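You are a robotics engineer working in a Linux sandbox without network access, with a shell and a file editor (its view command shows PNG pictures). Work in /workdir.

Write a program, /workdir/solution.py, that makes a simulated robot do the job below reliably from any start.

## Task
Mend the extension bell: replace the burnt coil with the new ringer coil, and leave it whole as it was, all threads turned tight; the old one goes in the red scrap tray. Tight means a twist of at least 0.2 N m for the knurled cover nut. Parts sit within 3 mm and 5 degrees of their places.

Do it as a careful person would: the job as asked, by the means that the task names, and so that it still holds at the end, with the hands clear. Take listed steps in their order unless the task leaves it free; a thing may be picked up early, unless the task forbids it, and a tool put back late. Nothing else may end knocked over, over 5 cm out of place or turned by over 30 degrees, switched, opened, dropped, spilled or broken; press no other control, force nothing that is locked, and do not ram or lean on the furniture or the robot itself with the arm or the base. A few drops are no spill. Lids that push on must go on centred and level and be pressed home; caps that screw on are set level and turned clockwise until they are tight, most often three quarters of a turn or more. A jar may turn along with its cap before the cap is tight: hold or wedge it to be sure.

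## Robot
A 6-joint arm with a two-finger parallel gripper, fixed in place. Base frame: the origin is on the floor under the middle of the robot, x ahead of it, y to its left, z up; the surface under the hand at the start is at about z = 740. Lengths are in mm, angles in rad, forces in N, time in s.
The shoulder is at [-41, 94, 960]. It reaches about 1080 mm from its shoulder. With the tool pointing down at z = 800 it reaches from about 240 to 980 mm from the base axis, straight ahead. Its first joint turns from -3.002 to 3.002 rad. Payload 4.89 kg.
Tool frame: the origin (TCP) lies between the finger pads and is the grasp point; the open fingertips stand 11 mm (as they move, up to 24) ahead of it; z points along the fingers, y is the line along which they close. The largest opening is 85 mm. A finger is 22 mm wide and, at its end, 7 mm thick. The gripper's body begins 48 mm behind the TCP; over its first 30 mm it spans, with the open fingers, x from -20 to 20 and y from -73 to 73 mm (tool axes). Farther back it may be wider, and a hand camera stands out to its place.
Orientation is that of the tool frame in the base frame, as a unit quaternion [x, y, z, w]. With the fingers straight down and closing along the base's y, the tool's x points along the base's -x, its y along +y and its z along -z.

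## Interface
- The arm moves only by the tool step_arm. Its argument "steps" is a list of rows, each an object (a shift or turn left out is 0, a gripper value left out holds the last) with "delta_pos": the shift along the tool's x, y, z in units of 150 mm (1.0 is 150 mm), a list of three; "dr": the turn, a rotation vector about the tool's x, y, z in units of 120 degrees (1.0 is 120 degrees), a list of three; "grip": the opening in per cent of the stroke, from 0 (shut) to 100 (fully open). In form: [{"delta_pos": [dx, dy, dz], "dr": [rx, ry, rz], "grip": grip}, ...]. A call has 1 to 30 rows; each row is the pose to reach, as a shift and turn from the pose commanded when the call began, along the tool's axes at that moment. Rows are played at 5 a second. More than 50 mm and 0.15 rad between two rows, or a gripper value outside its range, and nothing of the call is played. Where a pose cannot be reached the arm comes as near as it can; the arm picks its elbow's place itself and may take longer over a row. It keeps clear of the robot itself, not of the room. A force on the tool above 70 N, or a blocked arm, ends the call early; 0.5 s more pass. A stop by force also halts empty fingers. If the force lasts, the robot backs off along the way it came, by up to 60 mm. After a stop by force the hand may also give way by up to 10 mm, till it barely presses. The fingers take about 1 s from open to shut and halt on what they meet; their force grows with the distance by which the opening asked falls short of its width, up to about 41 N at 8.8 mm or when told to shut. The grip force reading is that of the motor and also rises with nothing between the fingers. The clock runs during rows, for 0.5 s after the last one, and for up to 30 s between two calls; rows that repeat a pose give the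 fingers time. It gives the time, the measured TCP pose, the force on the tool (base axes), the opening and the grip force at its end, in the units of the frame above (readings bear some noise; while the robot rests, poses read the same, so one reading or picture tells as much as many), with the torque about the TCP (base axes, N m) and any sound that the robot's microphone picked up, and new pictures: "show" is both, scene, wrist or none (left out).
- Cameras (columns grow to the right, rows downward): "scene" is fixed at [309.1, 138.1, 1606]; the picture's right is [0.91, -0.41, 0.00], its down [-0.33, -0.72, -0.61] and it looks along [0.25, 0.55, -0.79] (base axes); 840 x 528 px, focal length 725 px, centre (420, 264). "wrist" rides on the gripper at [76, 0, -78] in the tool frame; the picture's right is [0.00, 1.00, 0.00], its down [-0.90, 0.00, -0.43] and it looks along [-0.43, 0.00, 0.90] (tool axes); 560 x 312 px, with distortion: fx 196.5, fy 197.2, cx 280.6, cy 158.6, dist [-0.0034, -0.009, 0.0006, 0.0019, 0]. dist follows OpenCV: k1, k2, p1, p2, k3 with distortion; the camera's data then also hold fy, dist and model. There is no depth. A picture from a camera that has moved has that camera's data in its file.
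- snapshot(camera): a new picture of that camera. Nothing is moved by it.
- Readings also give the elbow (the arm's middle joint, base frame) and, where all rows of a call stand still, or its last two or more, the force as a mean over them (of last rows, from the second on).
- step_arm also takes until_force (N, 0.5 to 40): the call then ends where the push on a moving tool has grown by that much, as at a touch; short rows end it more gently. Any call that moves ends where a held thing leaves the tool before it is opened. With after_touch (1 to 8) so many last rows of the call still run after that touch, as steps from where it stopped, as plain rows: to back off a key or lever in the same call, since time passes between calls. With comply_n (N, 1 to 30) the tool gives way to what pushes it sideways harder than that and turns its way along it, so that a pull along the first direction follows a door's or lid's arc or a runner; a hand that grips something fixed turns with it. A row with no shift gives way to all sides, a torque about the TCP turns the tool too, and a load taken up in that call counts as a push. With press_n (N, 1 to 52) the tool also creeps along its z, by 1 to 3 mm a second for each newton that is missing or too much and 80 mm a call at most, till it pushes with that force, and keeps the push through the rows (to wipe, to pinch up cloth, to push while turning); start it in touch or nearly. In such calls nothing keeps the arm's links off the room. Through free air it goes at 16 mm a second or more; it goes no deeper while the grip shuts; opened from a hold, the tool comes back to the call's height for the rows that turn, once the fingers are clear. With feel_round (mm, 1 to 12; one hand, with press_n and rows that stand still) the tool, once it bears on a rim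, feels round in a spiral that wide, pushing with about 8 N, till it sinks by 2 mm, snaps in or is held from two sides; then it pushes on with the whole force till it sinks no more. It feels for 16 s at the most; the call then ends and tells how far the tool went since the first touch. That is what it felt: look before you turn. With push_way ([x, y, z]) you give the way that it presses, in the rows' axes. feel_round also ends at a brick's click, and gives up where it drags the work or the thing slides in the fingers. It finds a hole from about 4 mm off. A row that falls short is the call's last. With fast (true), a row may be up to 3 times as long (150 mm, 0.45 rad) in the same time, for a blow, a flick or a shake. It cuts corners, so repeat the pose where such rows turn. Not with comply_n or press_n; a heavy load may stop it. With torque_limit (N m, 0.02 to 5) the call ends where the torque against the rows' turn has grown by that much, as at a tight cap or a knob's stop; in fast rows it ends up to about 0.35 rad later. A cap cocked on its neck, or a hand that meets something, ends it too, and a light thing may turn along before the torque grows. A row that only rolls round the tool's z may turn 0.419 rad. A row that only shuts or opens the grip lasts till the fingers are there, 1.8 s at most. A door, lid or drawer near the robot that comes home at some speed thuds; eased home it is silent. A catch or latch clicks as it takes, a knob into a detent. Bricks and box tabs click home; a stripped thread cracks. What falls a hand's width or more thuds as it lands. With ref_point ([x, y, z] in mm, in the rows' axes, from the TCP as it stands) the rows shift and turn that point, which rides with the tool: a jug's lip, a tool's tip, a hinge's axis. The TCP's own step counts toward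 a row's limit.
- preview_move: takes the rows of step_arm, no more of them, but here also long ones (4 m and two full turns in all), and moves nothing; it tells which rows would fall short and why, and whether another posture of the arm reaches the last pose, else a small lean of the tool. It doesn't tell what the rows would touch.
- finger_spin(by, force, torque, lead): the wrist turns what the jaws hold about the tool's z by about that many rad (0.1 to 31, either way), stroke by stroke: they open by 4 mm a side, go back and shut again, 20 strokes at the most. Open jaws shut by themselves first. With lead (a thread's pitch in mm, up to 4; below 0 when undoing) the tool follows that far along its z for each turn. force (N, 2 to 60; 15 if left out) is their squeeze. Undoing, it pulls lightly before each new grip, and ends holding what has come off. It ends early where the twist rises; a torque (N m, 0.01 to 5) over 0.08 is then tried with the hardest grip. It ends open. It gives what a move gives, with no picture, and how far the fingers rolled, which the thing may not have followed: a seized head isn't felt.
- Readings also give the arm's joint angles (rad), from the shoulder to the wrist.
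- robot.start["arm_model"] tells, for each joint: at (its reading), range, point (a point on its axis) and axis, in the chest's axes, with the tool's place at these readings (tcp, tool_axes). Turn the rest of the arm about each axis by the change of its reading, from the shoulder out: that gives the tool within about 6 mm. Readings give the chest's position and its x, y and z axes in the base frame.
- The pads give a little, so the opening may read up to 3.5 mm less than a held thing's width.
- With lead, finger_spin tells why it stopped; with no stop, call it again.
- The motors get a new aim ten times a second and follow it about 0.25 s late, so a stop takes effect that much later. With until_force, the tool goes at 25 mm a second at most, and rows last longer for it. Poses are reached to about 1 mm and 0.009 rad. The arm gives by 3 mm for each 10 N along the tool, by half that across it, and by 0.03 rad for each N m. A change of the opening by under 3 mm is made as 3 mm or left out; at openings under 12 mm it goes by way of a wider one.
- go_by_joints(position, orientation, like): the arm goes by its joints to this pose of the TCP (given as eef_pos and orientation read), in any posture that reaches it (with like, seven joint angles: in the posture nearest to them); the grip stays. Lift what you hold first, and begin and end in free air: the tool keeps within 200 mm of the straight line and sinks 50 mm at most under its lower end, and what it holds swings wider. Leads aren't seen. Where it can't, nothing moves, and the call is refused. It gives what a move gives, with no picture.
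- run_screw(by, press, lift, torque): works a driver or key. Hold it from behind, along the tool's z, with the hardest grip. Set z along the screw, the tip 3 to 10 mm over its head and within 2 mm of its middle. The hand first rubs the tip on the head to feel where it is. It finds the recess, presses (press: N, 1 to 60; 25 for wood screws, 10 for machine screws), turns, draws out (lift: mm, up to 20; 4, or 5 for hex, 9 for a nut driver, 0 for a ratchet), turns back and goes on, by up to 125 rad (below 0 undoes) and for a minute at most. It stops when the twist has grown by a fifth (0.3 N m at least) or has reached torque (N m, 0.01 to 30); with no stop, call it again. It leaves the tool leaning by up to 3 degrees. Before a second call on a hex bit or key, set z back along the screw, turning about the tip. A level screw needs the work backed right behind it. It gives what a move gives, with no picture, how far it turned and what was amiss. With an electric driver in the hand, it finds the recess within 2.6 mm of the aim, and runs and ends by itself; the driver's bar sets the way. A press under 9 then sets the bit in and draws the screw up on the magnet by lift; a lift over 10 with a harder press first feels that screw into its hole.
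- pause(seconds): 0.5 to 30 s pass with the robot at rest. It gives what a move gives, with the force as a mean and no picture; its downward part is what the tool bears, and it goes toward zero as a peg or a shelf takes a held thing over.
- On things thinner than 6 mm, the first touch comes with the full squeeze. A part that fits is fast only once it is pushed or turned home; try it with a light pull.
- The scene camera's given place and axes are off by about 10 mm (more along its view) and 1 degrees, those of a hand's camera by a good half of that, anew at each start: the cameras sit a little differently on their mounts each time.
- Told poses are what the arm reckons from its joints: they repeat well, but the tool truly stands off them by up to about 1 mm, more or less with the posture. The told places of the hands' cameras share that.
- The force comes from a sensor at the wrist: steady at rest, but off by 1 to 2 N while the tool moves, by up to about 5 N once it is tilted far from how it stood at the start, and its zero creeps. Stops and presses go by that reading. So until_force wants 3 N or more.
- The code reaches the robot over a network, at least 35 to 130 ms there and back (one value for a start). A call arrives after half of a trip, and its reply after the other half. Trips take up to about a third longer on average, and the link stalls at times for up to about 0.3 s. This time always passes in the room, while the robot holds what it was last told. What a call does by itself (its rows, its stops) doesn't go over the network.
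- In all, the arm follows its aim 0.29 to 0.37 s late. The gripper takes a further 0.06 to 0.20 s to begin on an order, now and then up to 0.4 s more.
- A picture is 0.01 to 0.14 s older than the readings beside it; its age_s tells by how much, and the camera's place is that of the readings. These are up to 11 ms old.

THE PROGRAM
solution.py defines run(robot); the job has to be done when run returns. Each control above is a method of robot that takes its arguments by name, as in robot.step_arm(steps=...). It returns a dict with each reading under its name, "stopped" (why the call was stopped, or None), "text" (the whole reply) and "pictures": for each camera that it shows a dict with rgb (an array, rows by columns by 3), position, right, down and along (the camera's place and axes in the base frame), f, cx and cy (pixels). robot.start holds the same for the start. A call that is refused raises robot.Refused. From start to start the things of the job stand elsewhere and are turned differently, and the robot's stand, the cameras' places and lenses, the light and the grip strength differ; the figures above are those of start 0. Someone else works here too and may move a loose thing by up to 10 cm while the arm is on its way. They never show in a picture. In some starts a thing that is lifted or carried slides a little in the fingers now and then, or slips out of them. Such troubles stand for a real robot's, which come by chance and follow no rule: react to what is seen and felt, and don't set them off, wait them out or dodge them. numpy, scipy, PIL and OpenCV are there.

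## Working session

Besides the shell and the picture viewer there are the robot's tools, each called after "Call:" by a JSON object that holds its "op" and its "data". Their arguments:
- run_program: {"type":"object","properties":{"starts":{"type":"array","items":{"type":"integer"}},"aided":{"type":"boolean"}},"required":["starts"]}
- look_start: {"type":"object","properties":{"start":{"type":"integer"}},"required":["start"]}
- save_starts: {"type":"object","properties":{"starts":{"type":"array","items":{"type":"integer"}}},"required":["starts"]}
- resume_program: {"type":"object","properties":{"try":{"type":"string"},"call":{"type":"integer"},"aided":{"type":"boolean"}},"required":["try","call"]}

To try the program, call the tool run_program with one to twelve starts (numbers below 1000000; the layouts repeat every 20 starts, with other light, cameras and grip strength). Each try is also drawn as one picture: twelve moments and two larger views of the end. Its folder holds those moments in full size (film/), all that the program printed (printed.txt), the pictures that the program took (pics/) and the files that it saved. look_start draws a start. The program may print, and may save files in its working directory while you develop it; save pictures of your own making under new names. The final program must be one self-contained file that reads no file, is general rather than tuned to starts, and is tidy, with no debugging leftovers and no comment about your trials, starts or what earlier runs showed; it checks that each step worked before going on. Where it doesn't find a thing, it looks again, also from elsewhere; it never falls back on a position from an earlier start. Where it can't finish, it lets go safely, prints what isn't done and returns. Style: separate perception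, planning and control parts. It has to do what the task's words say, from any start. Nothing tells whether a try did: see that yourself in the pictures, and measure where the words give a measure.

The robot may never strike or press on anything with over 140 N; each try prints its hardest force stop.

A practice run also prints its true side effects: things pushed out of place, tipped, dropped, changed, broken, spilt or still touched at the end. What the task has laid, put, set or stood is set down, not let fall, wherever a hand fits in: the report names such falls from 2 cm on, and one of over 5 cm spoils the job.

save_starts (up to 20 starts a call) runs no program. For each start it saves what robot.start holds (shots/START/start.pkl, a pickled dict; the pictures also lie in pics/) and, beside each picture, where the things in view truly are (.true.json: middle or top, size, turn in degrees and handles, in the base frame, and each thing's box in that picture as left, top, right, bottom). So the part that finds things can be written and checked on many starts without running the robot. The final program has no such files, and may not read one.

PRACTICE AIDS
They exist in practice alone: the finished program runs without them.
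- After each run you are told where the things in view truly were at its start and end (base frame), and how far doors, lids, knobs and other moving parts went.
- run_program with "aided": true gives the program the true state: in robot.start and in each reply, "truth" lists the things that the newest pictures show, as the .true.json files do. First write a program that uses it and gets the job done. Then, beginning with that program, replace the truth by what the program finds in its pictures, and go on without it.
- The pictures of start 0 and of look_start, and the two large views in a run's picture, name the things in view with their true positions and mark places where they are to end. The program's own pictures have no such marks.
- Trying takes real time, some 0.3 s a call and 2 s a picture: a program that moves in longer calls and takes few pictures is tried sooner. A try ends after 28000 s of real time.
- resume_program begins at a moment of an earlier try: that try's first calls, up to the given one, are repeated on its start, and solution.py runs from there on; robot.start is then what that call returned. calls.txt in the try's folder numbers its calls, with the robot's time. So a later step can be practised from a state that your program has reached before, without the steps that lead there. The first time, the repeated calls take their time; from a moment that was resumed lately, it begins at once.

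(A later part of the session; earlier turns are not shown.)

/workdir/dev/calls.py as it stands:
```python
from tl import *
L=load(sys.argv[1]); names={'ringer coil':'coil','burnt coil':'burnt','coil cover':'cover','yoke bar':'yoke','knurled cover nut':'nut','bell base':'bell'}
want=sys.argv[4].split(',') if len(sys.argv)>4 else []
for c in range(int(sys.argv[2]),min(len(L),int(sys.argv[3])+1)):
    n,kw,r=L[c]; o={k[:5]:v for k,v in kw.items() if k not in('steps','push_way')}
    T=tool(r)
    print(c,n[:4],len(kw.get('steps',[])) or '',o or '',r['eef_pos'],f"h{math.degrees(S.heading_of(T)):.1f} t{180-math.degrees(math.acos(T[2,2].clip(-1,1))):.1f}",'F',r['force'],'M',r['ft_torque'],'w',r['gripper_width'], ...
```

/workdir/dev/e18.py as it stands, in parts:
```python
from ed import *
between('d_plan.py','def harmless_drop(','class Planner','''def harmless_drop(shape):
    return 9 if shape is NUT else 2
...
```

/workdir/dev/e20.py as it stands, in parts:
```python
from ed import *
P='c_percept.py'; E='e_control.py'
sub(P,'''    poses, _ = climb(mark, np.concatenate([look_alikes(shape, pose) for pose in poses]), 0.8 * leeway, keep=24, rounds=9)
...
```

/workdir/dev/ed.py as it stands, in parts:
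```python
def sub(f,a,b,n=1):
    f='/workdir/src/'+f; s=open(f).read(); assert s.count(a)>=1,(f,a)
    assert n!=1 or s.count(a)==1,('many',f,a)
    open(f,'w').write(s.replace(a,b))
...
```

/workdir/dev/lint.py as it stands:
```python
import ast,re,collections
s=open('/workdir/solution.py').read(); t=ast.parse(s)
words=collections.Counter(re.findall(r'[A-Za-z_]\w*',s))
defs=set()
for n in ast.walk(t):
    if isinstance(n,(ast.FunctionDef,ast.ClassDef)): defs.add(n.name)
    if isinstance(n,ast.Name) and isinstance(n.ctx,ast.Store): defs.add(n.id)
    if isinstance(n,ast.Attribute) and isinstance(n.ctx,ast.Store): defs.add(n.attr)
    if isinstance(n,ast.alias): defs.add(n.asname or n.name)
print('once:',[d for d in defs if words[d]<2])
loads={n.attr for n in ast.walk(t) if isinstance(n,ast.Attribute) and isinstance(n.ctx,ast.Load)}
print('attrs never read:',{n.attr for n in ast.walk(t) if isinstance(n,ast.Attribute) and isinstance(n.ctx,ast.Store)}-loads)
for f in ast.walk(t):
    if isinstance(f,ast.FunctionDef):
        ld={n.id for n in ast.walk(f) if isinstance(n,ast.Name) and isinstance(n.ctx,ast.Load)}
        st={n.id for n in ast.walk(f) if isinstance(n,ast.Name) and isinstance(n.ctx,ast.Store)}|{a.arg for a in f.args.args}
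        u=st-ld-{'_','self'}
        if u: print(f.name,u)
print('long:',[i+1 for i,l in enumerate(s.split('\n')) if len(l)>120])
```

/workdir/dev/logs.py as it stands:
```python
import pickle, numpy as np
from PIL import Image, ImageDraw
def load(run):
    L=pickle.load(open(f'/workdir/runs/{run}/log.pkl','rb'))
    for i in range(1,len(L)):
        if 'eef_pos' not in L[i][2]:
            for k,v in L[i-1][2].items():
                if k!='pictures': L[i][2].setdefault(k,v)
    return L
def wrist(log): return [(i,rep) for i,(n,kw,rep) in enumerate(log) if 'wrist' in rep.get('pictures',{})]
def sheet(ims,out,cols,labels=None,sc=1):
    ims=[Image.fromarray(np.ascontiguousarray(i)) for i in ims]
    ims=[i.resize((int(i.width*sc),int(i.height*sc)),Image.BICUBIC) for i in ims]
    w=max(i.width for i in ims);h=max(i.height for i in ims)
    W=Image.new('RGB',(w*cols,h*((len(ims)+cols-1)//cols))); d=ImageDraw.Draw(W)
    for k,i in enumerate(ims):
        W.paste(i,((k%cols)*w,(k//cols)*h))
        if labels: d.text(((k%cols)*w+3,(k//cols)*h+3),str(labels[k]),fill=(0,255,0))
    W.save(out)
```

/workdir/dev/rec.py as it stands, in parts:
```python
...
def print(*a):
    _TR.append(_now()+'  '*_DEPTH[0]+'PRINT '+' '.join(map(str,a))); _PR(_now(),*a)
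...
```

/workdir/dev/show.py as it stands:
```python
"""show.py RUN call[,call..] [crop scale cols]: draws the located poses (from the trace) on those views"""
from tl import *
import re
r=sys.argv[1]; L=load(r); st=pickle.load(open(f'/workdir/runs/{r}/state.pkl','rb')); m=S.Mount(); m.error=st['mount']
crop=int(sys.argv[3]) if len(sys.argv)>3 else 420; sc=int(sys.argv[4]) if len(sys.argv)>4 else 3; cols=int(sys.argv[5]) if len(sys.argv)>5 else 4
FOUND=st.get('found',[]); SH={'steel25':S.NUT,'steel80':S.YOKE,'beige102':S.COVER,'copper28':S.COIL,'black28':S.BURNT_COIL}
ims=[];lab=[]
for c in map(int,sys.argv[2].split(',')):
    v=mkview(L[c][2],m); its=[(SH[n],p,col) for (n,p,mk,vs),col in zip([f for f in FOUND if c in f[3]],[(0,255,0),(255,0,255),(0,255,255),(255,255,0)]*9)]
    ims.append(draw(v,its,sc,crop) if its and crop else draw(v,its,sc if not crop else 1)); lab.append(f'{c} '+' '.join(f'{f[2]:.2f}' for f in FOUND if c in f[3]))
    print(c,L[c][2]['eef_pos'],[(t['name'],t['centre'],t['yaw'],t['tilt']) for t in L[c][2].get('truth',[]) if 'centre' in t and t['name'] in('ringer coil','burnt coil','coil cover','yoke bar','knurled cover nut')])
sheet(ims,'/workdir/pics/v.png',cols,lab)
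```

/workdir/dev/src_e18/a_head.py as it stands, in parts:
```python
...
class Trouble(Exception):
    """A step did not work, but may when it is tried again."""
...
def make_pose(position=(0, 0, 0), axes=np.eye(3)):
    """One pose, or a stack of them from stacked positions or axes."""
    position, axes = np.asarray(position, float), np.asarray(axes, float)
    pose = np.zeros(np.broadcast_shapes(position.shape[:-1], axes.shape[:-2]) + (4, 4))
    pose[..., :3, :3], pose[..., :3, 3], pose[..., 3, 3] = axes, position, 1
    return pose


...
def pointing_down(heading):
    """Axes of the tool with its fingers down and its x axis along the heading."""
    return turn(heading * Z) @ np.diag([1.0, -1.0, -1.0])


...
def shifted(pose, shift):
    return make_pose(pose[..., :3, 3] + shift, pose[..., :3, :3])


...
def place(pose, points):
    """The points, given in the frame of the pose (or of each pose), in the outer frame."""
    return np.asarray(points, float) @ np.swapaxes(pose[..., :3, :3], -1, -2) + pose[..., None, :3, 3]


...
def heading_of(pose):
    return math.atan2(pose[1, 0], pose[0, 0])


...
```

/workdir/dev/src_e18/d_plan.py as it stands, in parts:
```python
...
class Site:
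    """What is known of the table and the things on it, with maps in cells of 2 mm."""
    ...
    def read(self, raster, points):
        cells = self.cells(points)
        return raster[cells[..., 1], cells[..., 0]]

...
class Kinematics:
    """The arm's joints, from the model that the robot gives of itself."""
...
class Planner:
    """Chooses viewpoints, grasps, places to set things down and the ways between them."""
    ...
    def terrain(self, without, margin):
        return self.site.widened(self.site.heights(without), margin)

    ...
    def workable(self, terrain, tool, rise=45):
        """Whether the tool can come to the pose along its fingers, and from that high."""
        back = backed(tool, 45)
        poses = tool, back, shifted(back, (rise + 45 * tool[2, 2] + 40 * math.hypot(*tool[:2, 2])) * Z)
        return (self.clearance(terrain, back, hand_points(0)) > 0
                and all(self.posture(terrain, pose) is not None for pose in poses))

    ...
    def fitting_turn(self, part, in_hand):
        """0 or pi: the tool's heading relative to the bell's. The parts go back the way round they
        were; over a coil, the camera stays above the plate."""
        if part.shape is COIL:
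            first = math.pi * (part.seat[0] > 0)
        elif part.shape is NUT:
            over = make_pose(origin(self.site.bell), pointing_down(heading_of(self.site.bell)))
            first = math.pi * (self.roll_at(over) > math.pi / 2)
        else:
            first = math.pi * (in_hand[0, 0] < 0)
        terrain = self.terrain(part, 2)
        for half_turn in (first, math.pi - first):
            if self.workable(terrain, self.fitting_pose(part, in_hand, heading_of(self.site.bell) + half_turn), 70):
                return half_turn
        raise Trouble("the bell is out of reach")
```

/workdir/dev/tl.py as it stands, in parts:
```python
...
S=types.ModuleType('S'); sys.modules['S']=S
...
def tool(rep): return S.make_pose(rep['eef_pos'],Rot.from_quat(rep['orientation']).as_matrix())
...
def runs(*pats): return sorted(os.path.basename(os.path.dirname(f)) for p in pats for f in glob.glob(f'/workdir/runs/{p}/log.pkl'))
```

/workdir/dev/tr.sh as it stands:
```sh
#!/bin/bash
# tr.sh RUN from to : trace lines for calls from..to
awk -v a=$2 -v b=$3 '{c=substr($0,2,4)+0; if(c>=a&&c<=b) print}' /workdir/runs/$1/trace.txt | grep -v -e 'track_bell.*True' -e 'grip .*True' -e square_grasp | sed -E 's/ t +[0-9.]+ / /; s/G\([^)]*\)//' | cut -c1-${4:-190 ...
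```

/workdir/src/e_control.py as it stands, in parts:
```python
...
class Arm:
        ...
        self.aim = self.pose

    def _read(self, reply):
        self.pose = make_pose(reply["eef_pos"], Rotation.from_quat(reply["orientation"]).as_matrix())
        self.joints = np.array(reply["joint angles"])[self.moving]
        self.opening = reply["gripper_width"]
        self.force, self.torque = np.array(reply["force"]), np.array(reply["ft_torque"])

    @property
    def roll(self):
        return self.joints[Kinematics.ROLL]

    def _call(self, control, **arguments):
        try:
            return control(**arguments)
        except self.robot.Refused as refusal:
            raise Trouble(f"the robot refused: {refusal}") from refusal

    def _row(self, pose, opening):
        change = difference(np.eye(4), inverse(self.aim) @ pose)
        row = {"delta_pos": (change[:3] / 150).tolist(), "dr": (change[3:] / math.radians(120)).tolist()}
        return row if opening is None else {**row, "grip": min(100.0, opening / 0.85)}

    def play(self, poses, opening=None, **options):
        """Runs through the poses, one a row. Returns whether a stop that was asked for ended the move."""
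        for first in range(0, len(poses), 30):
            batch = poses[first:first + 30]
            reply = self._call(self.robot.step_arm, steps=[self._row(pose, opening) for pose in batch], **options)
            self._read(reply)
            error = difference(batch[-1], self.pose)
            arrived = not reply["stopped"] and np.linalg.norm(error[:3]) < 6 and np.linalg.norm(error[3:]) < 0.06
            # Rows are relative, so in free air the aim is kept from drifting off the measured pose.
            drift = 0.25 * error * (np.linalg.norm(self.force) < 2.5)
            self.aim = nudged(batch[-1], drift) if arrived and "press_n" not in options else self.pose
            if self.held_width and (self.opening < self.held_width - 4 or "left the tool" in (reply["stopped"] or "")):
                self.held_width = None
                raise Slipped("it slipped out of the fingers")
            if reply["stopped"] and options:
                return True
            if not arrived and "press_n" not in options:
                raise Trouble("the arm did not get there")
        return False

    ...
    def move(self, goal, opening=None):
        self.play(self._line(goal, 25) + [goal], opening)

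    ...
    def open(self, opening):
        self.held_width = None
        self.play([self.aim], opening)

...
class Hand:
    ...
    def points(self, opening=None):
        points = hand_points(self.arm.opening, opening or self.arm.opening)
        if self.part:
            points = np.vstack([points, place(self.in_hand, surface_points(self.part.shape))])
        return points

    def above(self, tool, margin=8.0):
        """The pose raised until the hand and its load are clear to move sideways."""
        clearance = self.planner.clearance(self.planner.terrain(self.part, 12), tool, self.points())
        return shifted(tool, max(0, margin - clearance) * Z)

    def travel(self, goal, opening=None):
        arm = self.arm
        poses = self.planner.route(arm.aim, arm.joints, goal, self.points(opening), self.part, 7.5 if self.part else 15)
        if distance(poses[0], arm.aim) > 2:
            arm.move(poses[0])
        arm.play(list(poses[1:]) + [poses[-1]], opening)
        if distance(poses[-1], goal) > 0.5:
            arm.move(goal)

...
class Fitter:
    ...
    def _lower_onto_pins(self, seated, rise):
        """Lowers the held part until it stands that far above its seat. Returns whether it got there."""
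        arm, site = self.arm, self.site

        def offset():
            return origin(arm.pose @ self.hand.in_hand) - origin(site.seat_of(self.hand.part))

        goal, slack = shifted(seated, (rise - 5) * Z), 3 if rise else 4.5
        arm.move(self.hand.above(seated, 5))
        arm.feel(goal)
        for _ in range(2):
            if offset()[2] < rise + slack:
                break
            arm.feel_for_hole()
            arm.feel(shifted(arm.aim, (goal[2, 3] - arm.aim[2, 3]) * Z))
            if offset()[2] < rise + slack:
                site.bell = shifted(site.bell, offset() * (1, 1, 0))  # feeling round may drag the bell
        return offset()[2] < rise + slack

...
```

View /workdir/runs/027_start221/film.png

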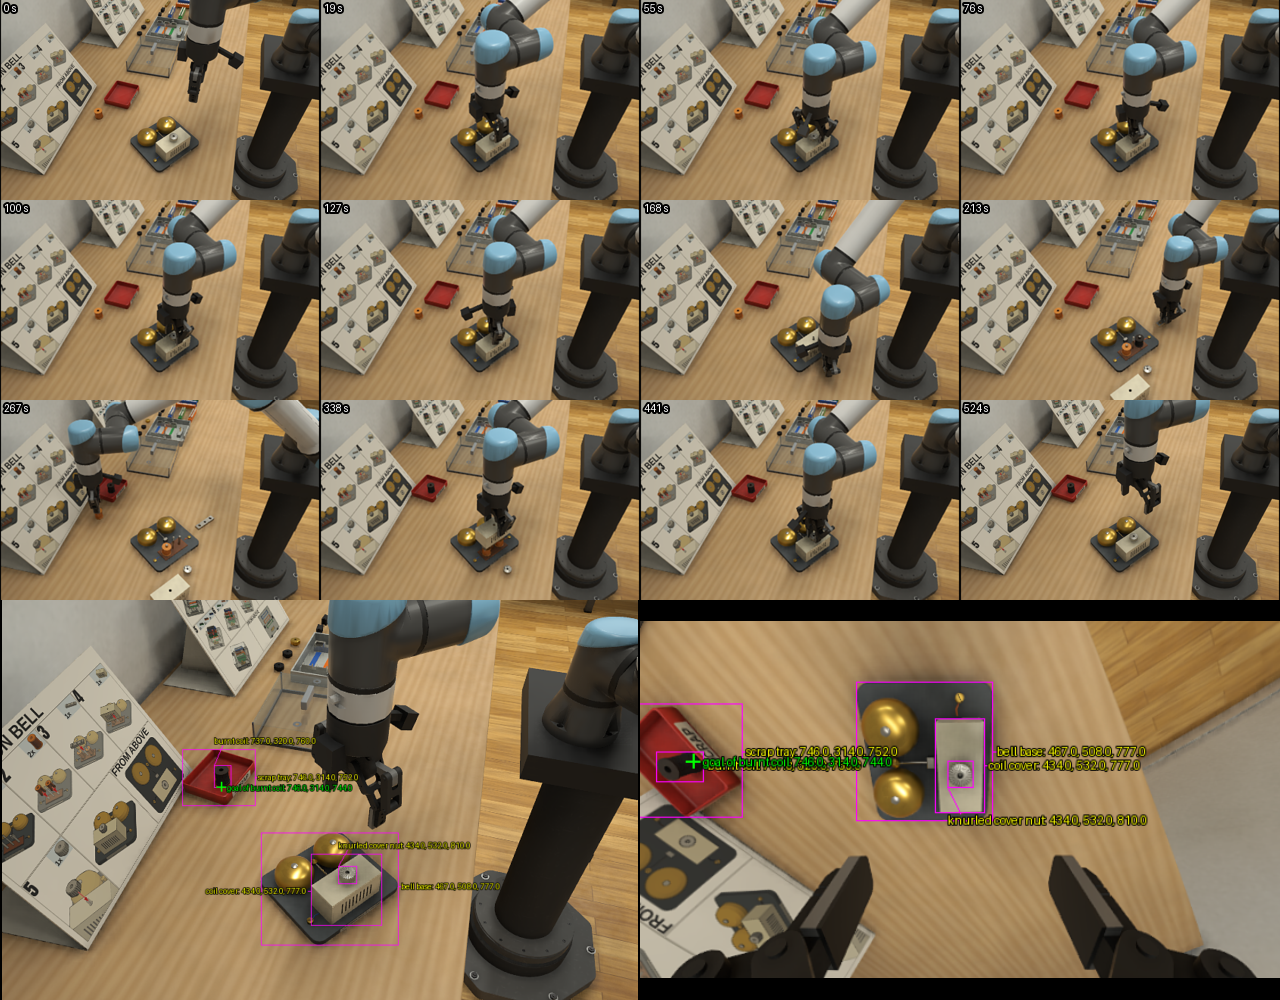

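```bash
cd /workdir/dev; export OMP_NUM_THREADS=1 OPENBLAS_NUM_THREADS=1; python calls.py 027_start221 133 142; python - <<'E'
from tl import *
L=load('027_start221')
for c in (135,136):
    T=tool(L[c-1][2]); print(c,[tuple(np.round(S.place(T,[150*np.array(r['delta_pos'])])[0]).astype(int).tolist()) for r in L[c][1]['steps']])
E
python show.py 027_start221 132,137; ./tr.sh 027_start220 136 150 150;  python calls.py 027_start220 142 147
```

```text
133 step 1  [417.9, 509.1, 791.6] h-132.4 t0.3 F [-0.3, -0.1, 0.7] M [-0.01, -0.04, 0.01] w 28.0   
134 step 23 {'until': 12} [418.3, 509.1, 857.3] h-132.4 t0.3 F [-0.4, 0.1, -1.0] M [0.0, -0.04, -0.02] w 28.0   
135 step 16  [683.3, 334.9, 796.7] h-132.4 t0.3 F [-1.3, 0.3, -0.2] M [-0.05, -0.05, -0.01] w 28.0   
136 step 2  [683.4, 335.2, 789.2] h-132.4 t0.4 F [0.1, 0.8, 2.4] M [-0.05, 0.05, -0.01] w 28.0   
137 snap  {'camer': 'wrist'} [683.4, 335.2, 789.2] h-132.4 t0.4 F [0.1, 0.8, 2.4] M [-0.05, 0.05, -0.01] w 28.0   
138 step 3  [683.2, 335.1, 821.3] h-132.4 t0.3 F [-0.1, -0.1, -1.1] M [0.02, 0.0, -0.02] w 28.0   
139 step 4  [736.6, 319.4, 806.2] h-132.4 t0.3 F [-0.1, 0.4, -0.4] M [-0.06, 0.01, -0.01] w 28.0   
140 step 8 {'until': 4.0} [736.8, 319.7, 793.0] h-132.4 t0.3 F [0.3, 0.2, 1.3] M [0.0, 0.0, 0.0] w 28.0 row 7: the force on the tool changed by  
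141 step 1  [736.8, 319.7, 793.0] h-132.4 t0.3 F [0.1, 0.1, 1.0] M [-0.01, 0.03, -0.01] w 44.8   
142 step 3  [736.8, 319.4, 838.0] h-132.4 t0.3 F [0.2, 0.2, 0.2] M [-0.03, 0.03, -0.02] w 44.8   
135 [(436, 497, 857), (454, 486, 848), (471, 474, 843), (489, 463, 839), (507, 451, 834), (524, 439, 832), (542, 428, 824), (560, 416, 820), (577, 404, 815), (595, 393, 810), (613, 381, 808), (630, 370, 808), (648, 358, 807), (666, 346, 807), (683, 335, 795), (683, 335, 795)]
136 [(683, 335, 788), (683, 335, 788)]
132 [417.9, 509.1, 791.5] []
137 [683.4, 335.2, 789.2] []
c 137         seek steel80 (v133,v135,v137) -> (<539.3 662.5 773.0 h40.1 t61.5>,0.70) [2.4s]
c 137         settled steel80 <539.3 662.5 773.0 h40.1 t61.5> (v133,v135,v137) 756.00 -> <539.3 662.5 773.0 h40.1 t61.5>
c 137         right_way_up steel80 <539.3 662.5 773.0 h40.1 t61.5> (v133,v135,v137) -> <539.3 662.5 773.0 h40.1 t61.5>
c 137     _take_or_improve  yoke bar True !! Trouble the arm did not get there
c 137       regrasp  yoke bar -> (,<458.6 451.5 768.0 h-139.9 t131.9>,[-0.    0.74 -0.67])
c 137       _grasp  yoke bar  !! Trouble the arm did not get there
c 138         confirm  yoke bar -> <536.3 662.2 773.0 h-140.5 t61.5>
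c 139           locate steel80 <539.3 662.5 773.0 h-139.9 t61.5> (v139) -> (<536.3 662.2 773.0 h-140.5 t61.5>,0.76)
c 139           locate steel80 <539.3 662.5 773.0 h-139.9 t61.5> (v139) -> (<536.3 662.2 773.0 h-140.4 t61.5>,0.76)
c 140         feel  <513.5 659.8 793.5 h-140.5 t150.2> 5 -> False
c 142         locate steel80 <536.3 662.2 773.0 h-140.5 t61.5> (v142) -> (<535.0 661.3 773.0 h-140.1 t61.5>,0.75)
c 142         grip  9.00 !! Trouble the arm did not get there
c 145 PRINT Trouble: the arm did not get there.
c 145 recover 
c 145 take_off  yoke bar
c 145   take  yoke bar
c 145     hunt  yoke bar
142 snap  {'camer': 'wrist'} [513.7, 660.0, 793.7] h-140.3 t29.7 F [-1.2, -0.4, 0.9] M [0.05, -0.05, 0.08] w 15.8   
143 step 1  [513.6, 659.9, 793.6] h-140.6 t29.9 F [-1.1, -1.0, 0.7] M [0.12, -0.05, 0.1] w 0.0 row 1: the held thing left the tool; th  
144 step 1  [513.6, 659.9, 793.7] h-140.6 t29.9 F [-1.1, -0.8, 0.6] M [0.1, -0.06, 0.1] w 15.8   
145 step 3  [495.2, 672.9, 832.5] h-140.6 t29.9 F [-1.1, -0.9, 0.5] M [0.11, -0.08, 0.08] w 15.8   
146 step 19  [536.2, 661.9, 894.7] h119.8 t0.2 F [-0.2, 0.3, 0.2] M [-0.06, -0.02, -0.02] w 85.1   
147 snap  {'camer': 'wrist'} [536.2, 661.9, 894.7] h119.8 t0.2 F [-0.2, 0.3, 0.2] M [-0.06, -0.02, -0.02] w 85.1   
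```

View /workdir/pics/v.png

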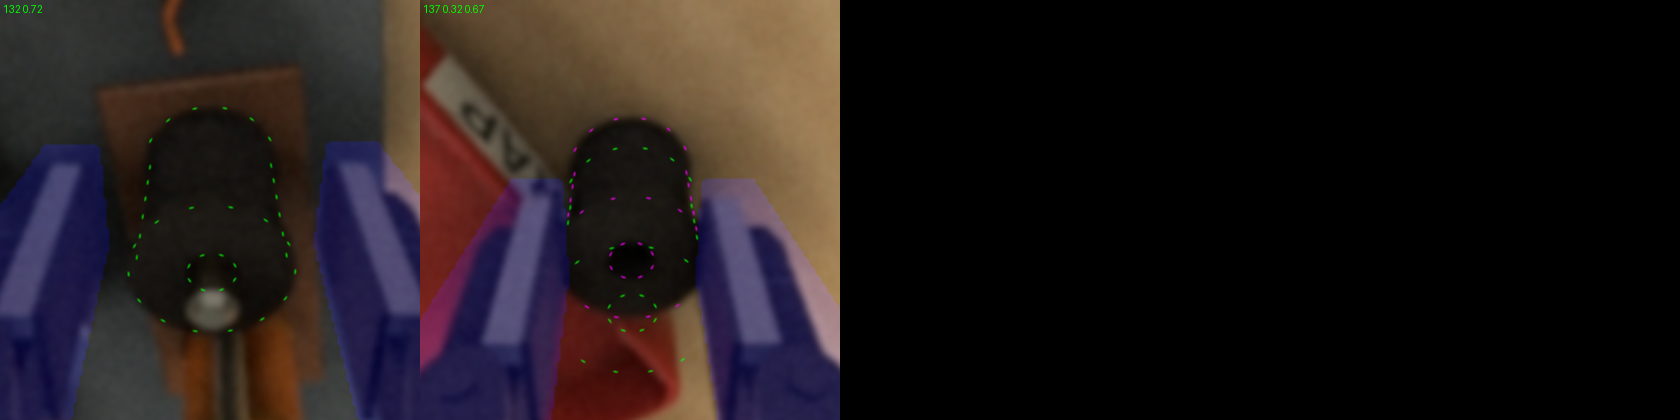

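```bash
cd /workdir/dev; cat > t33.py <<'E'
import glob,re,numpy as np
pat=r'locate (\w+) <([^>]*)> \(v\d+\) -> \(<([^>]*)>,([\d.]+)\)'
def P(s): return np.array([float(x.lstrip('ht')) for x in s.split()])
n=0
for f in sorted(glob.glob('/workdir/runs/*/trace.txt')):
    L=open(f).read().split('\n')
    for i,l in enumerate(L):
        if ' check_load ' in l and i+2<len(L):
            a,b=re.search(pat,L[i+1]),re.search(pat,L[i+2])
            if not(a and b): continue
            n+=1; d=P(b[3])-P(b[2])
            if float(b[4])>float(a[4])+0.08 or max(float(a[4]),float(b[4]))<0.5: print(f[14:17]+f.split('start')[1].split('/')[0].rjust(4),a[1],f'xy{np.hypot(*d[:2]):.1f} z{d[2]:.1f} t{d[4]:.1f}',a[4],b[4],end=' | ')
print(n)
E
python t33.py
```

```text
009   2 copper28 xy0.7 z1.3 t5.5 0.37 0.42 | 010  15 copper28 xy0.7 z0.3 t2.1 0.42 0.43 | 010  15 copper28 xy1.5 z-5.3 t14.6 0.40 0.44 | 010  15 copper28 xy2.1 z1.7 t5.4 0.42 0.43 | 010  15 copper28 xy5.2 z-16.7 t9.2 0.42 0.46 | 010  15 copper28 xy4.0 z-11.5 t11.6 0.41 0.42 | 010  15 copper28 xy1.5 z1.9 t5.7 0.41 0.42 | 010  15 copper28 xy2.4 z2.7 t6.4 0.40 0.44 | 010  15 copper28 xy1.3 z2.1 t5.8 0.39 0.41 | 010   3 copper28 xy4.5 z-12.2 t11.0 0.41 0.57 | 010   3 copper28 xy2.1 z8.6 t11.7 0.57 0.87 | 018  10 black28 xy4.3 z0.3 t1.3 0.43 0.55 | 018  12 beige102 xy3.1 z1.5 t2.3 0.54 0.66 | 019  14 copper28 xy0.9 z-2.0 t0.1 0.53 0.88 | 019   4 steel25 xy6.0 z-1.9 t8.8 0.21 0.69 | 025 102 copper28 xy3.6 z4.4 t4.2 0.77 0.86 | 025 102 copper28 xy2.0 z2.7 t-4.1 0.74 0.84 | 025 103 beige102 xy0.5 z-5.6 t1.0 0.48 0.69 | 025 106 beige102 xy0.6 z-4.1 t0.6 0.54 0.73 | 026 113 beige102 xy1.1 z-5.1 t0.2 0.39 0.76 | 026 116 copper28 xy3.5 z-1.0 t0.1 0.60 0.87 | 027 215 copper28 xy0.4 z-2.4 t1.7 0.63 0.73 | 027 220 steel80 xy0.3 z-3.0 t0.2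 0.62 0.81 | 027 220 beige102 xy0.8 z-5.9 t0.0 0.43 0.78 | 027 221 black28 xy0.8 z-12.1 t0.4 0.32 0.67 | 465
```

```bash
cd /workdir/dev; cat > e21.py <<'EOF'
from ed import *
E='e_control.py'; D='d_plan.py'
sub(E,'''    def above(self, tool, margin=8.0):
        """The pose raised until the hand and its load are clear to move sideways."""
        clearance = self.planner.clearance(self.planner.terrain(self.part, 12), tool, self.points())
        return shifted(tool, max(0, margin - clearance) * Z)
''','''    @property
    def headroom(self):
        """The clearance kept on the way. A load may slide down by as much as the fingers have of it."""
        return self.part.bite + 3 if self.part else 15

    def above(self, tool):
        """The pose raised until the hand and its load are clear to move sideways."""
        clearance = self.planner.clearance(self.planner.terrain(self.part, 12), tool, self.points())
        return shifted(tool, max(0, self.headroom - clearance) * Z)
''')
sub(E,'self.part, 7.5 if self.part else 15)','self.part, self.headroom - 0.5)')
sub(E,'arm.move(self.hand.above(seated, 5))','arm.move(self.hand.above(seated))')
sub(E,'''raise Trouble("the arm did not get there")''','''raise Trouble(f"a move fell short ({reply['stopped'] or 'no stop'})")''')
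sub(D,'+ half_turn), 70):','+ half_turn), 85):')
EOF
python e21.py; cd ..; dev/build.sh; python dev/lint.py; dev/build.sh dev/rec.py; cd dev; cat > t34.py <<'E'
from tl import *
import re
# reach check of the fitting poses on all layouts, and where natural slips happened
seen={}
for r in runs('025*','026*','027*'):
    lay=int(r.split('start')[1])%20
    if lay in seen: continue
    st=pickle.load(open(f'/workdir/runs/{r}/state.pkl','rb')); kin=S.Kinematics(load(r)[0][2]); site=S.Site()
    site.bell,site.tray,site.foreign,site.bare,site.corner=st['bell'],st['tray'],st['foreign'].astype(np.float32),st['bare'],st['corner']; site.parts=[]
    pl=S.Planner(site,kin); ter=pl.terrain(None,2); best=[]
    for side in(-1,1):
        for h in(0,math.pi):
            T=S.make_pose(S.place(site.bell,[S.STUD+side*27*S.X+51*S.Z])[0],S.pointing_down(S.heading_of(site.bell)+h))
            best.append(max([k for k in range(0,301,15) if pl.workable(ter,T,k)],default=-1))
    seen[lay]=min(best)
print(sorted(seen.items()))
E
python t34.py; grep -h -E '(feel|_lift|_set_down|_insert|scrap|park) .*Slipped' ../runs/025*/trace.txt ../runs/027*/trace.txt | awk '{for(i=1;i<=NF;i++) if($i ~ /^(feel|_lift|_set_down|_insert|scrap|park)$/) print $i}' | sort | uniq -c
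```

```text
2079 solution.py
once: ['run']
attrs never read: set()
long: []
2152 solution.py
[(0, -1), (1, -1), (2, 300), (3, 225), (4, 300), (5, 300), (6, -1), (7, 285), (8, 300), (9, 300), (10, 300), (11, 300), (12, 300), (13, 300), (14, 300), (15, 300), (16, 300), (17, 300), (18, 300), (19, 300)]
      5 _insert
      1 _lift
      3 _set_down
      1 feel
      3 park
      1 scrap
```

Call:
{"op": "run_program", "data": {"starts": [221,302,303,304,305,306,307,308,309,300,301,310], "aided": false}}

```text
start 221: the program ran to its end; ended at 575 s after 297 calls; force stops 0; side effects: none; picture: runs/028_start221/film.png
truly, at the start (base frame, mm): bell base middle [467.0, 508.0, 777.0], turned -125.0 degrees; ringer coil middle [727.0, 459.0, 756.0], turned 26.0 degrees; coil cover middle [434.0, 532.0, 777.0], turned -125.0 degrees; knurled cover nut middle [434.0, 532.0, 810.0], turned -125.0 degrees; red scrap tray top [685.0, 335.0, 744.0], turned -93.0 degrees; scrap tray middle [685.0, 335.0, 752.0], turned -93.0 degrees
truly, at the end (base frame, mm): bell base middle [467.0, 508.0, 777.0], turned -125.0 degrees; coil cover middle [434.0, 532.0, 777.0], turned -125.0 degrees; knurled cover nut middle [434.0, 532.0, 810.0], turned -153.0 degrees; burnt coil middle [684.0, 334.0, 760.0], turned -113.0 degrees; red scrap tray top [685.0, 335.0, 744.0], turned -93.0 degrees; scrap tray middle [685.0, 335.0, 752.0], turned -93.0 degrees
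c 135 t 251.5  Trouble: it slipped out of the fingers.
c 296 t 569.8  The nut is tight at 0.40 N m.
c 296 t 569.8  The bell is mended.

start 302: the program ran to its end; ended at 496 s after 276 calls; force stops 0; side effects: none; picture: runs/028_start302/film.png
truly, at the start (base frame, mm): bell base middle [488.0, 512.0, 777.0], turned -89.0 degrees; ringer coil middle [504.0, 668.0, 756.0], turned 22.0 degrees; coil cover middle [447.0, 512.0, 777.0], turned -89.0 degrees; knurled cover nut middle [447.0, 512.0, 810.0], turned -89.0 degrees; red scrap tray top [635.0, 335.0, 744.0], turned -93.0 degrees; scrap tray middle [635.0, 335.0, 752.0], turned -93.0 degrees; case cover middle [585.0, 70.0, 778.0], turned -88.0 degrees
truly, at the end (base frame, mm): bell base middle [488.0, 512.0, 777.0], turned -89.0 degrees; coil cover middle [448.0, 512.0, 777.0], turned -89.0 degrees; knurled cover nut middle [447.0, 512.0, 810.0], turned -99.0 degrees; burnt coil middle [635.0, 335.0, 760.0], turned -90.0 degrees; red scrap tray top [635.0, 335.0, 744.0], turned -93.0 degrees; scrap tray middle [635.0, 335.0, 752.0], turned -93.0 degrees; bell leaflet middle [830.0, 669.0, 873.0], turned -75.0 degrees
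c 275 t 491.7  The nut is tight at 0.39 N m.
c 275 t 491.7  The bell is mended.

start 303: the program ran to its end; ended at 619 s after 332 calls; force stops 0; side effects: none; picture: runs/028_start303/film.png
truly, at the start (base frame, mm): bell base middle [730.0, 572.0, 777.0], turned -78.0 degrees; ringer coil middle [674.0, 712.0, 756.0], turned 126.0 degrees; coil cover middle [690.0, 563.0, 777.0], turned -78.0 degrees; knurled cover nut middle [690.0, 563.0, 810.0], turned -78.0 degrees; red scrap tray top [735.0, 285.0, 744.0], turned -93.0 degrees; case cover middle [685.0, 20.0, 778.0], turned -88.0 degrees; scrap tray middle [735.0, 285.0, 752.0], turned -93.0 degrees
truly, at the end (base frame, mm): bell base middle [730.0, 572.0, 777.0], turned -78.0 degrees; coil cover middle [690.0, 563.0, 777.0], turned -78.0 degrees; knurled cover nut middle [690.0, 563.0, 810.0], turned -104.0 degrees; burnt coil middle [735.0, 283.0, 760.0], turned -78.0 degrees; red scrap tray top [735.0, 285.0, 744.0], turned -93.0 degrees; bell leaflet middle [965.0, 572.0, 873.0], turned -95.0 degrees; scrap tray middle [735.0, 285.0, 752.0], turned -93.0 degrees
c 178 t 319.4  Trouble: it slipped out of the fingers.
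c 200 t 370.5  Trouble: it slipped out of the fingers.
c 331 t 614.0  The nut is tight at 0.38 N m.
c 331 t 614.0  The bell is mended.

start 304: the program ran to its end; ended at 814 s after 419 calls; force stops 0; side effects: none; picture: runs/028_start304/film.png
truly, at the start (base frame, mm): bell base middle [714.0, 485.0, 777.0], turned -75.0 degrees; ringer coil middle [653.0, 706.0, 756.0], turned 83.0 degrees; coil cover middle [675.0, 474.0, 777.0], turned -75.0 degrees; knurled cover nut middle [675.0, 474.0, 810.0], turned -75.0 degrees; red scrap tray top [735.0, 285.0, 744.0], turned -93.0 degrees; case cover middle [685.0, 20.0, 778.0], turned -88.0 degrees; distribution case middle [680.0, -235.0, 789.0], turned -90.0 degrees; scrap tray middle [735.0, 285.0, 752.0], turned -93.0 degrees
truly, at the end (base frame, mm): bell base middle [714.0, 485.0, 777.0], turned -75.0 degrees; coil cover middle [675.0, 474.0, 777.0], turned -75.0 degrees; knurled cover nut middle [675.0, 474.0, 810.0], turned -83.0 degrees; burnt coil middle [735.0, 284.0, 760.0], turned -75.0 degrees; red scrap tray top [735.0, 285.0, 744.0], turned -93.0 degrees; scrap tray middle [735.0, 285.0, 752.0], turned -93.0 degrees; bell leaflet middle [947.0, 486.0, 873.0], turned -91.0 degrees
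c 120 t 208.9  Trouble: it slipped out of the fingers.
c 139 t 253.1  Trouble: the fingers met something on their way to the yoke bar.
c 160 t 300.6  Trouble: the fingers met something on their way to the yoke bar.
c 278 t 534.5  Trouble: a move fell short (no stop).
c 418 t 809.8  The nut is tight at 0.42 N m.
c 418 t 809.8  The bell is mended.

start 305: the program ran to its end; ended at 592 s after 323 calls; force stops 0; side effects: none; picture: runs/028_start305/film.png
truly, at the start (base frame, mm): bell base middle [657.0, 482.0, 777.0], turned -122.0 degrees; ringer coil middle [656.0, 662.0, 756.0], turned 29.0 degrees; coil cover middle [622.0, 503.0, 777.0], turned -122.0 degrees; knurled cover nut middle [622.0, 503.0, 810.0], turned -122.0 degrees; red scrap tray top [685.0, 235.0, 744.0], turned -93.0 degrees; case cover middle [635.0, -30.0, 778.0], turned -88.0 degrees; scrap tray middle [685.0, 235.0, 752.0], turned -93.0 degrees
truly, at the end (base frame, mm): bell base middle [657.0, 482.0, 777.0], turned -122.0 degrees; coil cover middle [622.0, 503.0, 777.0], turned -122.0 degrees; knurled cover nut middle [622.0, 503.0, 810.0], turned -147.0 degrees; burnt coil middle [684.0, 235.0, 760.0], turned -123.0 degrees; red scrap tray top [685.0, 235.0, 744.0], turned -93.0 degrees; bell leaflet middle [905.0, 507.0, 873.0], turned -88.0 degrees; scrap tray middle [685.0, 235.0, 752.0], turned -93.0 degrees
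c 107 t 182.4  Trouble: it slipped out of the fingers.
c 165 t 301.5  Trouble: the new coil is not where it was.
c 322 t 587.7  The nut is tight at 0.38 N m.
c 322 t 587.7  The bell is mended.

start 306: the program ran to its end; ended at 474 s after 275 calls; force stops 0; side effects: none; picture: runs/028_start306/film.png
truly, at the start (base frame, mm): bell base middle [513.0, 484.0, 777.0], turned -133.0 degrees; ringer coil middle [412.0, 658.0, 756.0], turned 83.0 degrees; coil cover middle [483.0, 512.0, 777.0], turned -133.0 degrees; knurled cover nut middle [483.0, 512.0, 810.0], turned -133.0 degrees; red scrap tray top [635.0, 285.0, 744.0], turned -93.0 degrees; case cover middle [585.0, 20.0, 778.0], turned -88.0 degrees; distribution case middle [580.0, -235.0, 789.0], turned -90.0 degrees; scrap tray middle [635.0, 285.0, 752.0], turned -93.0 degrees
truly, at the end (base frame, mm): bell base middle [513.0, 484.0, 777.0], turned -133.0 degrees; coil cover middle [483.0, 512.0, 777.0], turned -133.0 degrees; knurled cover nut middle [483.0, 512.0, 810.0], turned -160.0 degrees; burnt coil middle [635.0, 286.0, 760.0], turned -133.0 degrees; red scrap tray top [635.0, 285.0, 744.0], turned -93.0 degrees; scrap tray middle [635.0, 285.0, 752.0], turned -93.0 degrees; bell leaflet middle [847.0, 452.0, 873.0], turned -92.0 degrees
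c 274 t 469.7  The nut is tight at 0.39 N m.
c 274 t 469.7  The bell is mended.

start 307: the program ran to its end; ended at 477 s after 281 calls; force stops 0; side effects: none; picture: runs/028_start307/film.png
truly, at the start (base frame, mm): bell base middle [456.0, 727.0, 777.0], turned -86.0 degrees; ringer coil middle [575.0, 641.0, 756.0], turned -93.0 degrees; coil cover middle [415.0, 724.0, 777.0], turned -86.0 degrees; knurled cover nut middle [415.0, 724.0, 810.0], turned -86.0 degrees; red scrap tray top [635.0, 435.0, 744.0], turned -93.0 degrees
truly, at the end (base frame, mm): bell base middle [456.0, 727.0, 777.0], turned -86.0 degrees; coil cover middle [415.0, 724.0, 777.0], turned -86.0 degrees; knurled cover nut middle [415.0, 724.0, 810.0], turned -113.0 degrees; burnt coil middle [633.0, 435.0, 760.0], turned -86.0 degrees; red scrap tray top [635.0, 435.0, 744.0], turned -93.0 degrees; bell leaflet middle [767.0, 745.0, 873.0], turned -80.0 degrees; scrap tray middle [635.0, 435.0, 752.0], turned -93.0 degrees
c 280 t 472.5  The nut is tight at 0.40 N m.
c 280 t 472.5  The bell is mended.

start 308: the program ran to its end; ended at 484 s after 273 calls; force stops 0; side effects: none; picture: runs/028_start308/film.png
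truly, at the start (base frame, mm): bell base middle [423.0, -702.0, 777.0], turned -178.0 degrees; ringer coil middle [248.0, -598.0, 756.0], turned -92.0 degrees; coil cover middle [422.0, -661.0, 777.0], turned -178.0 degrees; knurled cover nut middle [422.0, -661.0, 810.0], turned -178.0 degrees; red scrap tray top [185.0, -685.0, 744.0], turned 177.0 degrees
truly, at the end (base frame, mm): bell base middle [423.0, -702.0, 777.0], turned -178.0 degrees; coil cover middle [422.0, -661.0, 777.0], turned -178.0 degrees; knurled cover nut middle [422.0, -661.0, 810.0], turned 157.0 degrees; burnt coil middle [183.0, -685.0, 760.0], turned -179.0 degrees; red scrap tray top [185.0, -685.0, 744.0], turned 177.0 degrees; bell leaflet middle [377.0, -908.0, 873.0], turned 177.0 degrees; scrap tray middle [185.0, -685.0, 752.0], turned 177.0 degrees
c 272 t 479.3  The nut is tight at 0.37 N m.
c 272 t 479.3  The bell is mended.

start 309: the program ran to its end; ended at 999 s after 459 calls; force stops 0; side effects: none; picture: runs/028_start309/film.png
truly, at the start (base frame, mm): bell base middle [586.0, 609.0, 777.0], turned -113.0 degrees; ringer coil middle [572.0, 460.0, 756.0], turned -11.0 degrees; coil cover middle [548.0, 625.0, 777.0], turned -113.0 degrees; knurled cover nut middle [548.0, 625.0, 810.0], turned -113.0 degrees; red scrap tray top [635.0, 335.0, 744.0], turned -93.0 degrees; scrap tray middle [635.0, 335.0, 752.0], turned -93.0 degrees
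truly, at the end (base frame, mm): bell base middle [572.0, 613.0, 777.0], turned -112.0 degrees; ringer coil middle [545.0, 654.0, 772.0], turned -113.0 degrees; ringer coil middle [572.0, 460.0, 756.0], turned -11.0 degrees; yoke bar middle [451.0, 423.0, 744.0], turned -106.0 degrees; coil cover middle [401.0, 595.0, 764.0], turned -113.0 degrees; knurled cover nut middle [472.0, 663.0, 748.0], turned 177.0 degrees; burnt coil middle [524.0, 604.0, 772.0], turned -112.0 degrees; red scrap tray top [635.0, 335.0, 744.0], turned -93.0 degrees; bell leaflet middle [865.0, 545.0, 873.0], turned -96.0 degrees; scrap tray middle [635.0, 335.0, 752.0], turned -93.0 degrees
c 118 t 203.8  Trouble: it slipped out of the fingers.
c 151 t 293.1  Trouble: the fingers missed the yoke bar.
c 183 t 373.7  Trouble: the fingers missed the yoke bar.
c 245 t 533.3  Trouble: the fingers missed the yoke bar.
c 277 t 616.8  Trouble: a move fell short (no stop).
c 362 t 821.8  Trouble: it slipped out of the fingers.
c 392 t 883.1  Trouble: no burnt coil is to be seen.
c 398 t 893.2  Trouble: no burnt coil is to be seen.
c 404 t 903.3  Trouble: no burnt coil is to be seen.
c 410 t 913.4  Trouble: no burnt coil is to be seen.
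c 416 t 923.5  Trouble: no burnt coil is to be seen.
c 422 t 933.6  Trouble: no burnt coil is to be seen.
c 428 t 943.7  Trouble: no burnt coil is to be seen.
c 434 t 953.9  Trouble: no burnt coil is to be seen.
c 440 t 964.0  Trouble: no burnt coil is to be seen.
c 446 t 974.2  Trouble: no burnt coil is to be seen.
c 452 t 984.5  Trouble: no burnt coil is to be seen.
c 458 t 994.6  Trouble: no burnt coil is to be seen.
c 458 t 994.6  Stopped: a step failed time after time. Not done: scrap the burnt coil, fit the new coil, fit the yoke, fit the cover, screw the nut tight.

start 300: the program ran to its end; ended at 501 s after 274 calls; force stops 0; side effects: none; picture: runs/028_start300/film.png
truly, at the start (base frame, mm): bell base middle [584.0, 681.0, 777.0], turned -130.0 degrees; ringer coil middle [405.0, 729.0, 756.0], turned 148.0 degrees; coil cover middle [552.0, 707.0, 777.0], turned -130.0 degrees; knurled cover nut middle [552.0, 707.0, 810.0], turned -130.0 degrees; red scrap tray top [635.0, 435.0, 744.0], turned -93.0 degrees
truly, at the end (base frame, mm): bell base middle [584.0, 681.0, 777.0], turned -129.0 degrees; coil cover middle [552.0, 707.0, 777.0], turned -129.0 degrees; knurled cover nut middle [552.0, 707.0, 810.0], turned 145.0 degrees; burnt coil middle [634.0, 434.0, 760.0], turned -129.0 degrees; red scrap tray top [635.0, 435.0, 744.0], turned -93.0 degrees; bell leaflet middle [863.0, 638.0, 873.0], turned -91.0 degrees; scrap tray middle [635.0, 435.0, 752.0], turned -93.0 degrees
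c 273 t 496.0  The nut is tight at 0.43 N m.
c 273 t 496.0  The bell is mended.

start 301: the program ran to its end; ended at 554 s after 296 calls; force stops 0; side effects: none; picture: runs/028_start301/film.png
truly, at the start (base frame, mm): bell base middle [467.0, 508.0, 777.0], turned -125.0 degrees; ringer coil middle [727.0, 459.0, 756.0], turned 26.0 degrees; coil cover middle [434.0, 532.0, 777.0], turned -125.0 degrees; knurled cover nut middle [434.0, 532.0, 810.0], turned -125.0 degrees; red scrap tray top [685.0, 335.0, 744.0], turned -93.0 degrees; scrap tray middle [685.0, 335.0, 752.0], turned -93.0 degrees; case cover middle [635.0, 70.0, 778.0], turned -88.0 degrees
truly, at the end (base frame, mm): bell base middle [457.0, 513.0, 777.0], turned -127.0 degrees; coil cover middle [425.0, 538.0, 777.0], turned -128.0 degrees; knurled cover nut middle [425.0, 538.0, 810.0], turned -134.0 degrees; burnt coil middle [684.0, 335.0, 760.0], turned -123.0 degrees; red scrap tray top [685.0, 335.0, 744.0], turned -93.0 degrees; scrap tray middle [685.0, 335.0, 752.0], turned -93.0 degrees
c 134 t 245.0  Trouble: it slipped out of the fingers.
c 135 t 246.7  Trouble: a move fell short (stopped in row 3: the held thing left the tool; the commanded pose is now the measured one).
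c 295 t 549.5  The nut is tight at 0.41 N m.
c 295 t 549.5  The bell is mended.

start 310: the program ran to its end; ended at 617 s after 330 calls; force stops 0; side effects: none; picture: runs/028_start310/film.png
truly, at the start (base frame, mm): bell base middle [669.0, 525.0, 777.0], turned -106.0 degrees; ringer coil middle [704.0, 704.0, 756.0], turned -13.0 degrees; coil cover middle [630.0, 537.0, 777.0], turned -106.0 degrees; knurled cover nut middle [630.0, 537.0, 810.0], turned -106.0 degrees; red scrap tray top [735.0, 285.0, 744.0], turned -93.0 degrees; case cover middle [685.0, 20.0, 778.0], turned -88.0 degrees; scrap tray middle [735.0, 285.0, 752.0], turned -93.0 degrees
truly, at the end (base frame, mm): bell base middle [669.0, 525.0, 777.0], turned -106.0 degrees; coil cover middle [630.0, 536.0, 777.0], turned -106.0 degrees; knurled cover nut middle [630.0, 536.0, 810.0], turned -130.0 degrees; burnt coil middle [735.0, 285.0, 760.0], turned -107.0 degrees; red scrap tray top [735.0, 285.0, 744.0], turned -93.0 degrees; bell leaflet middle [908.0, 595.0, 873.0], turned -84.0 degrees; scrap tray middle [735.0, 285.0, 752.0], turned -93.0 degrees
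c 154 t 275.5  Trouble: it slipped out of the fingers.
c 199 t 368.9  Trouble: it slipped out of the fingers.
c 329 t 612.6  The nut is tight at 0.38 N m.
c 329 t 612.6  The bell is mended.
```

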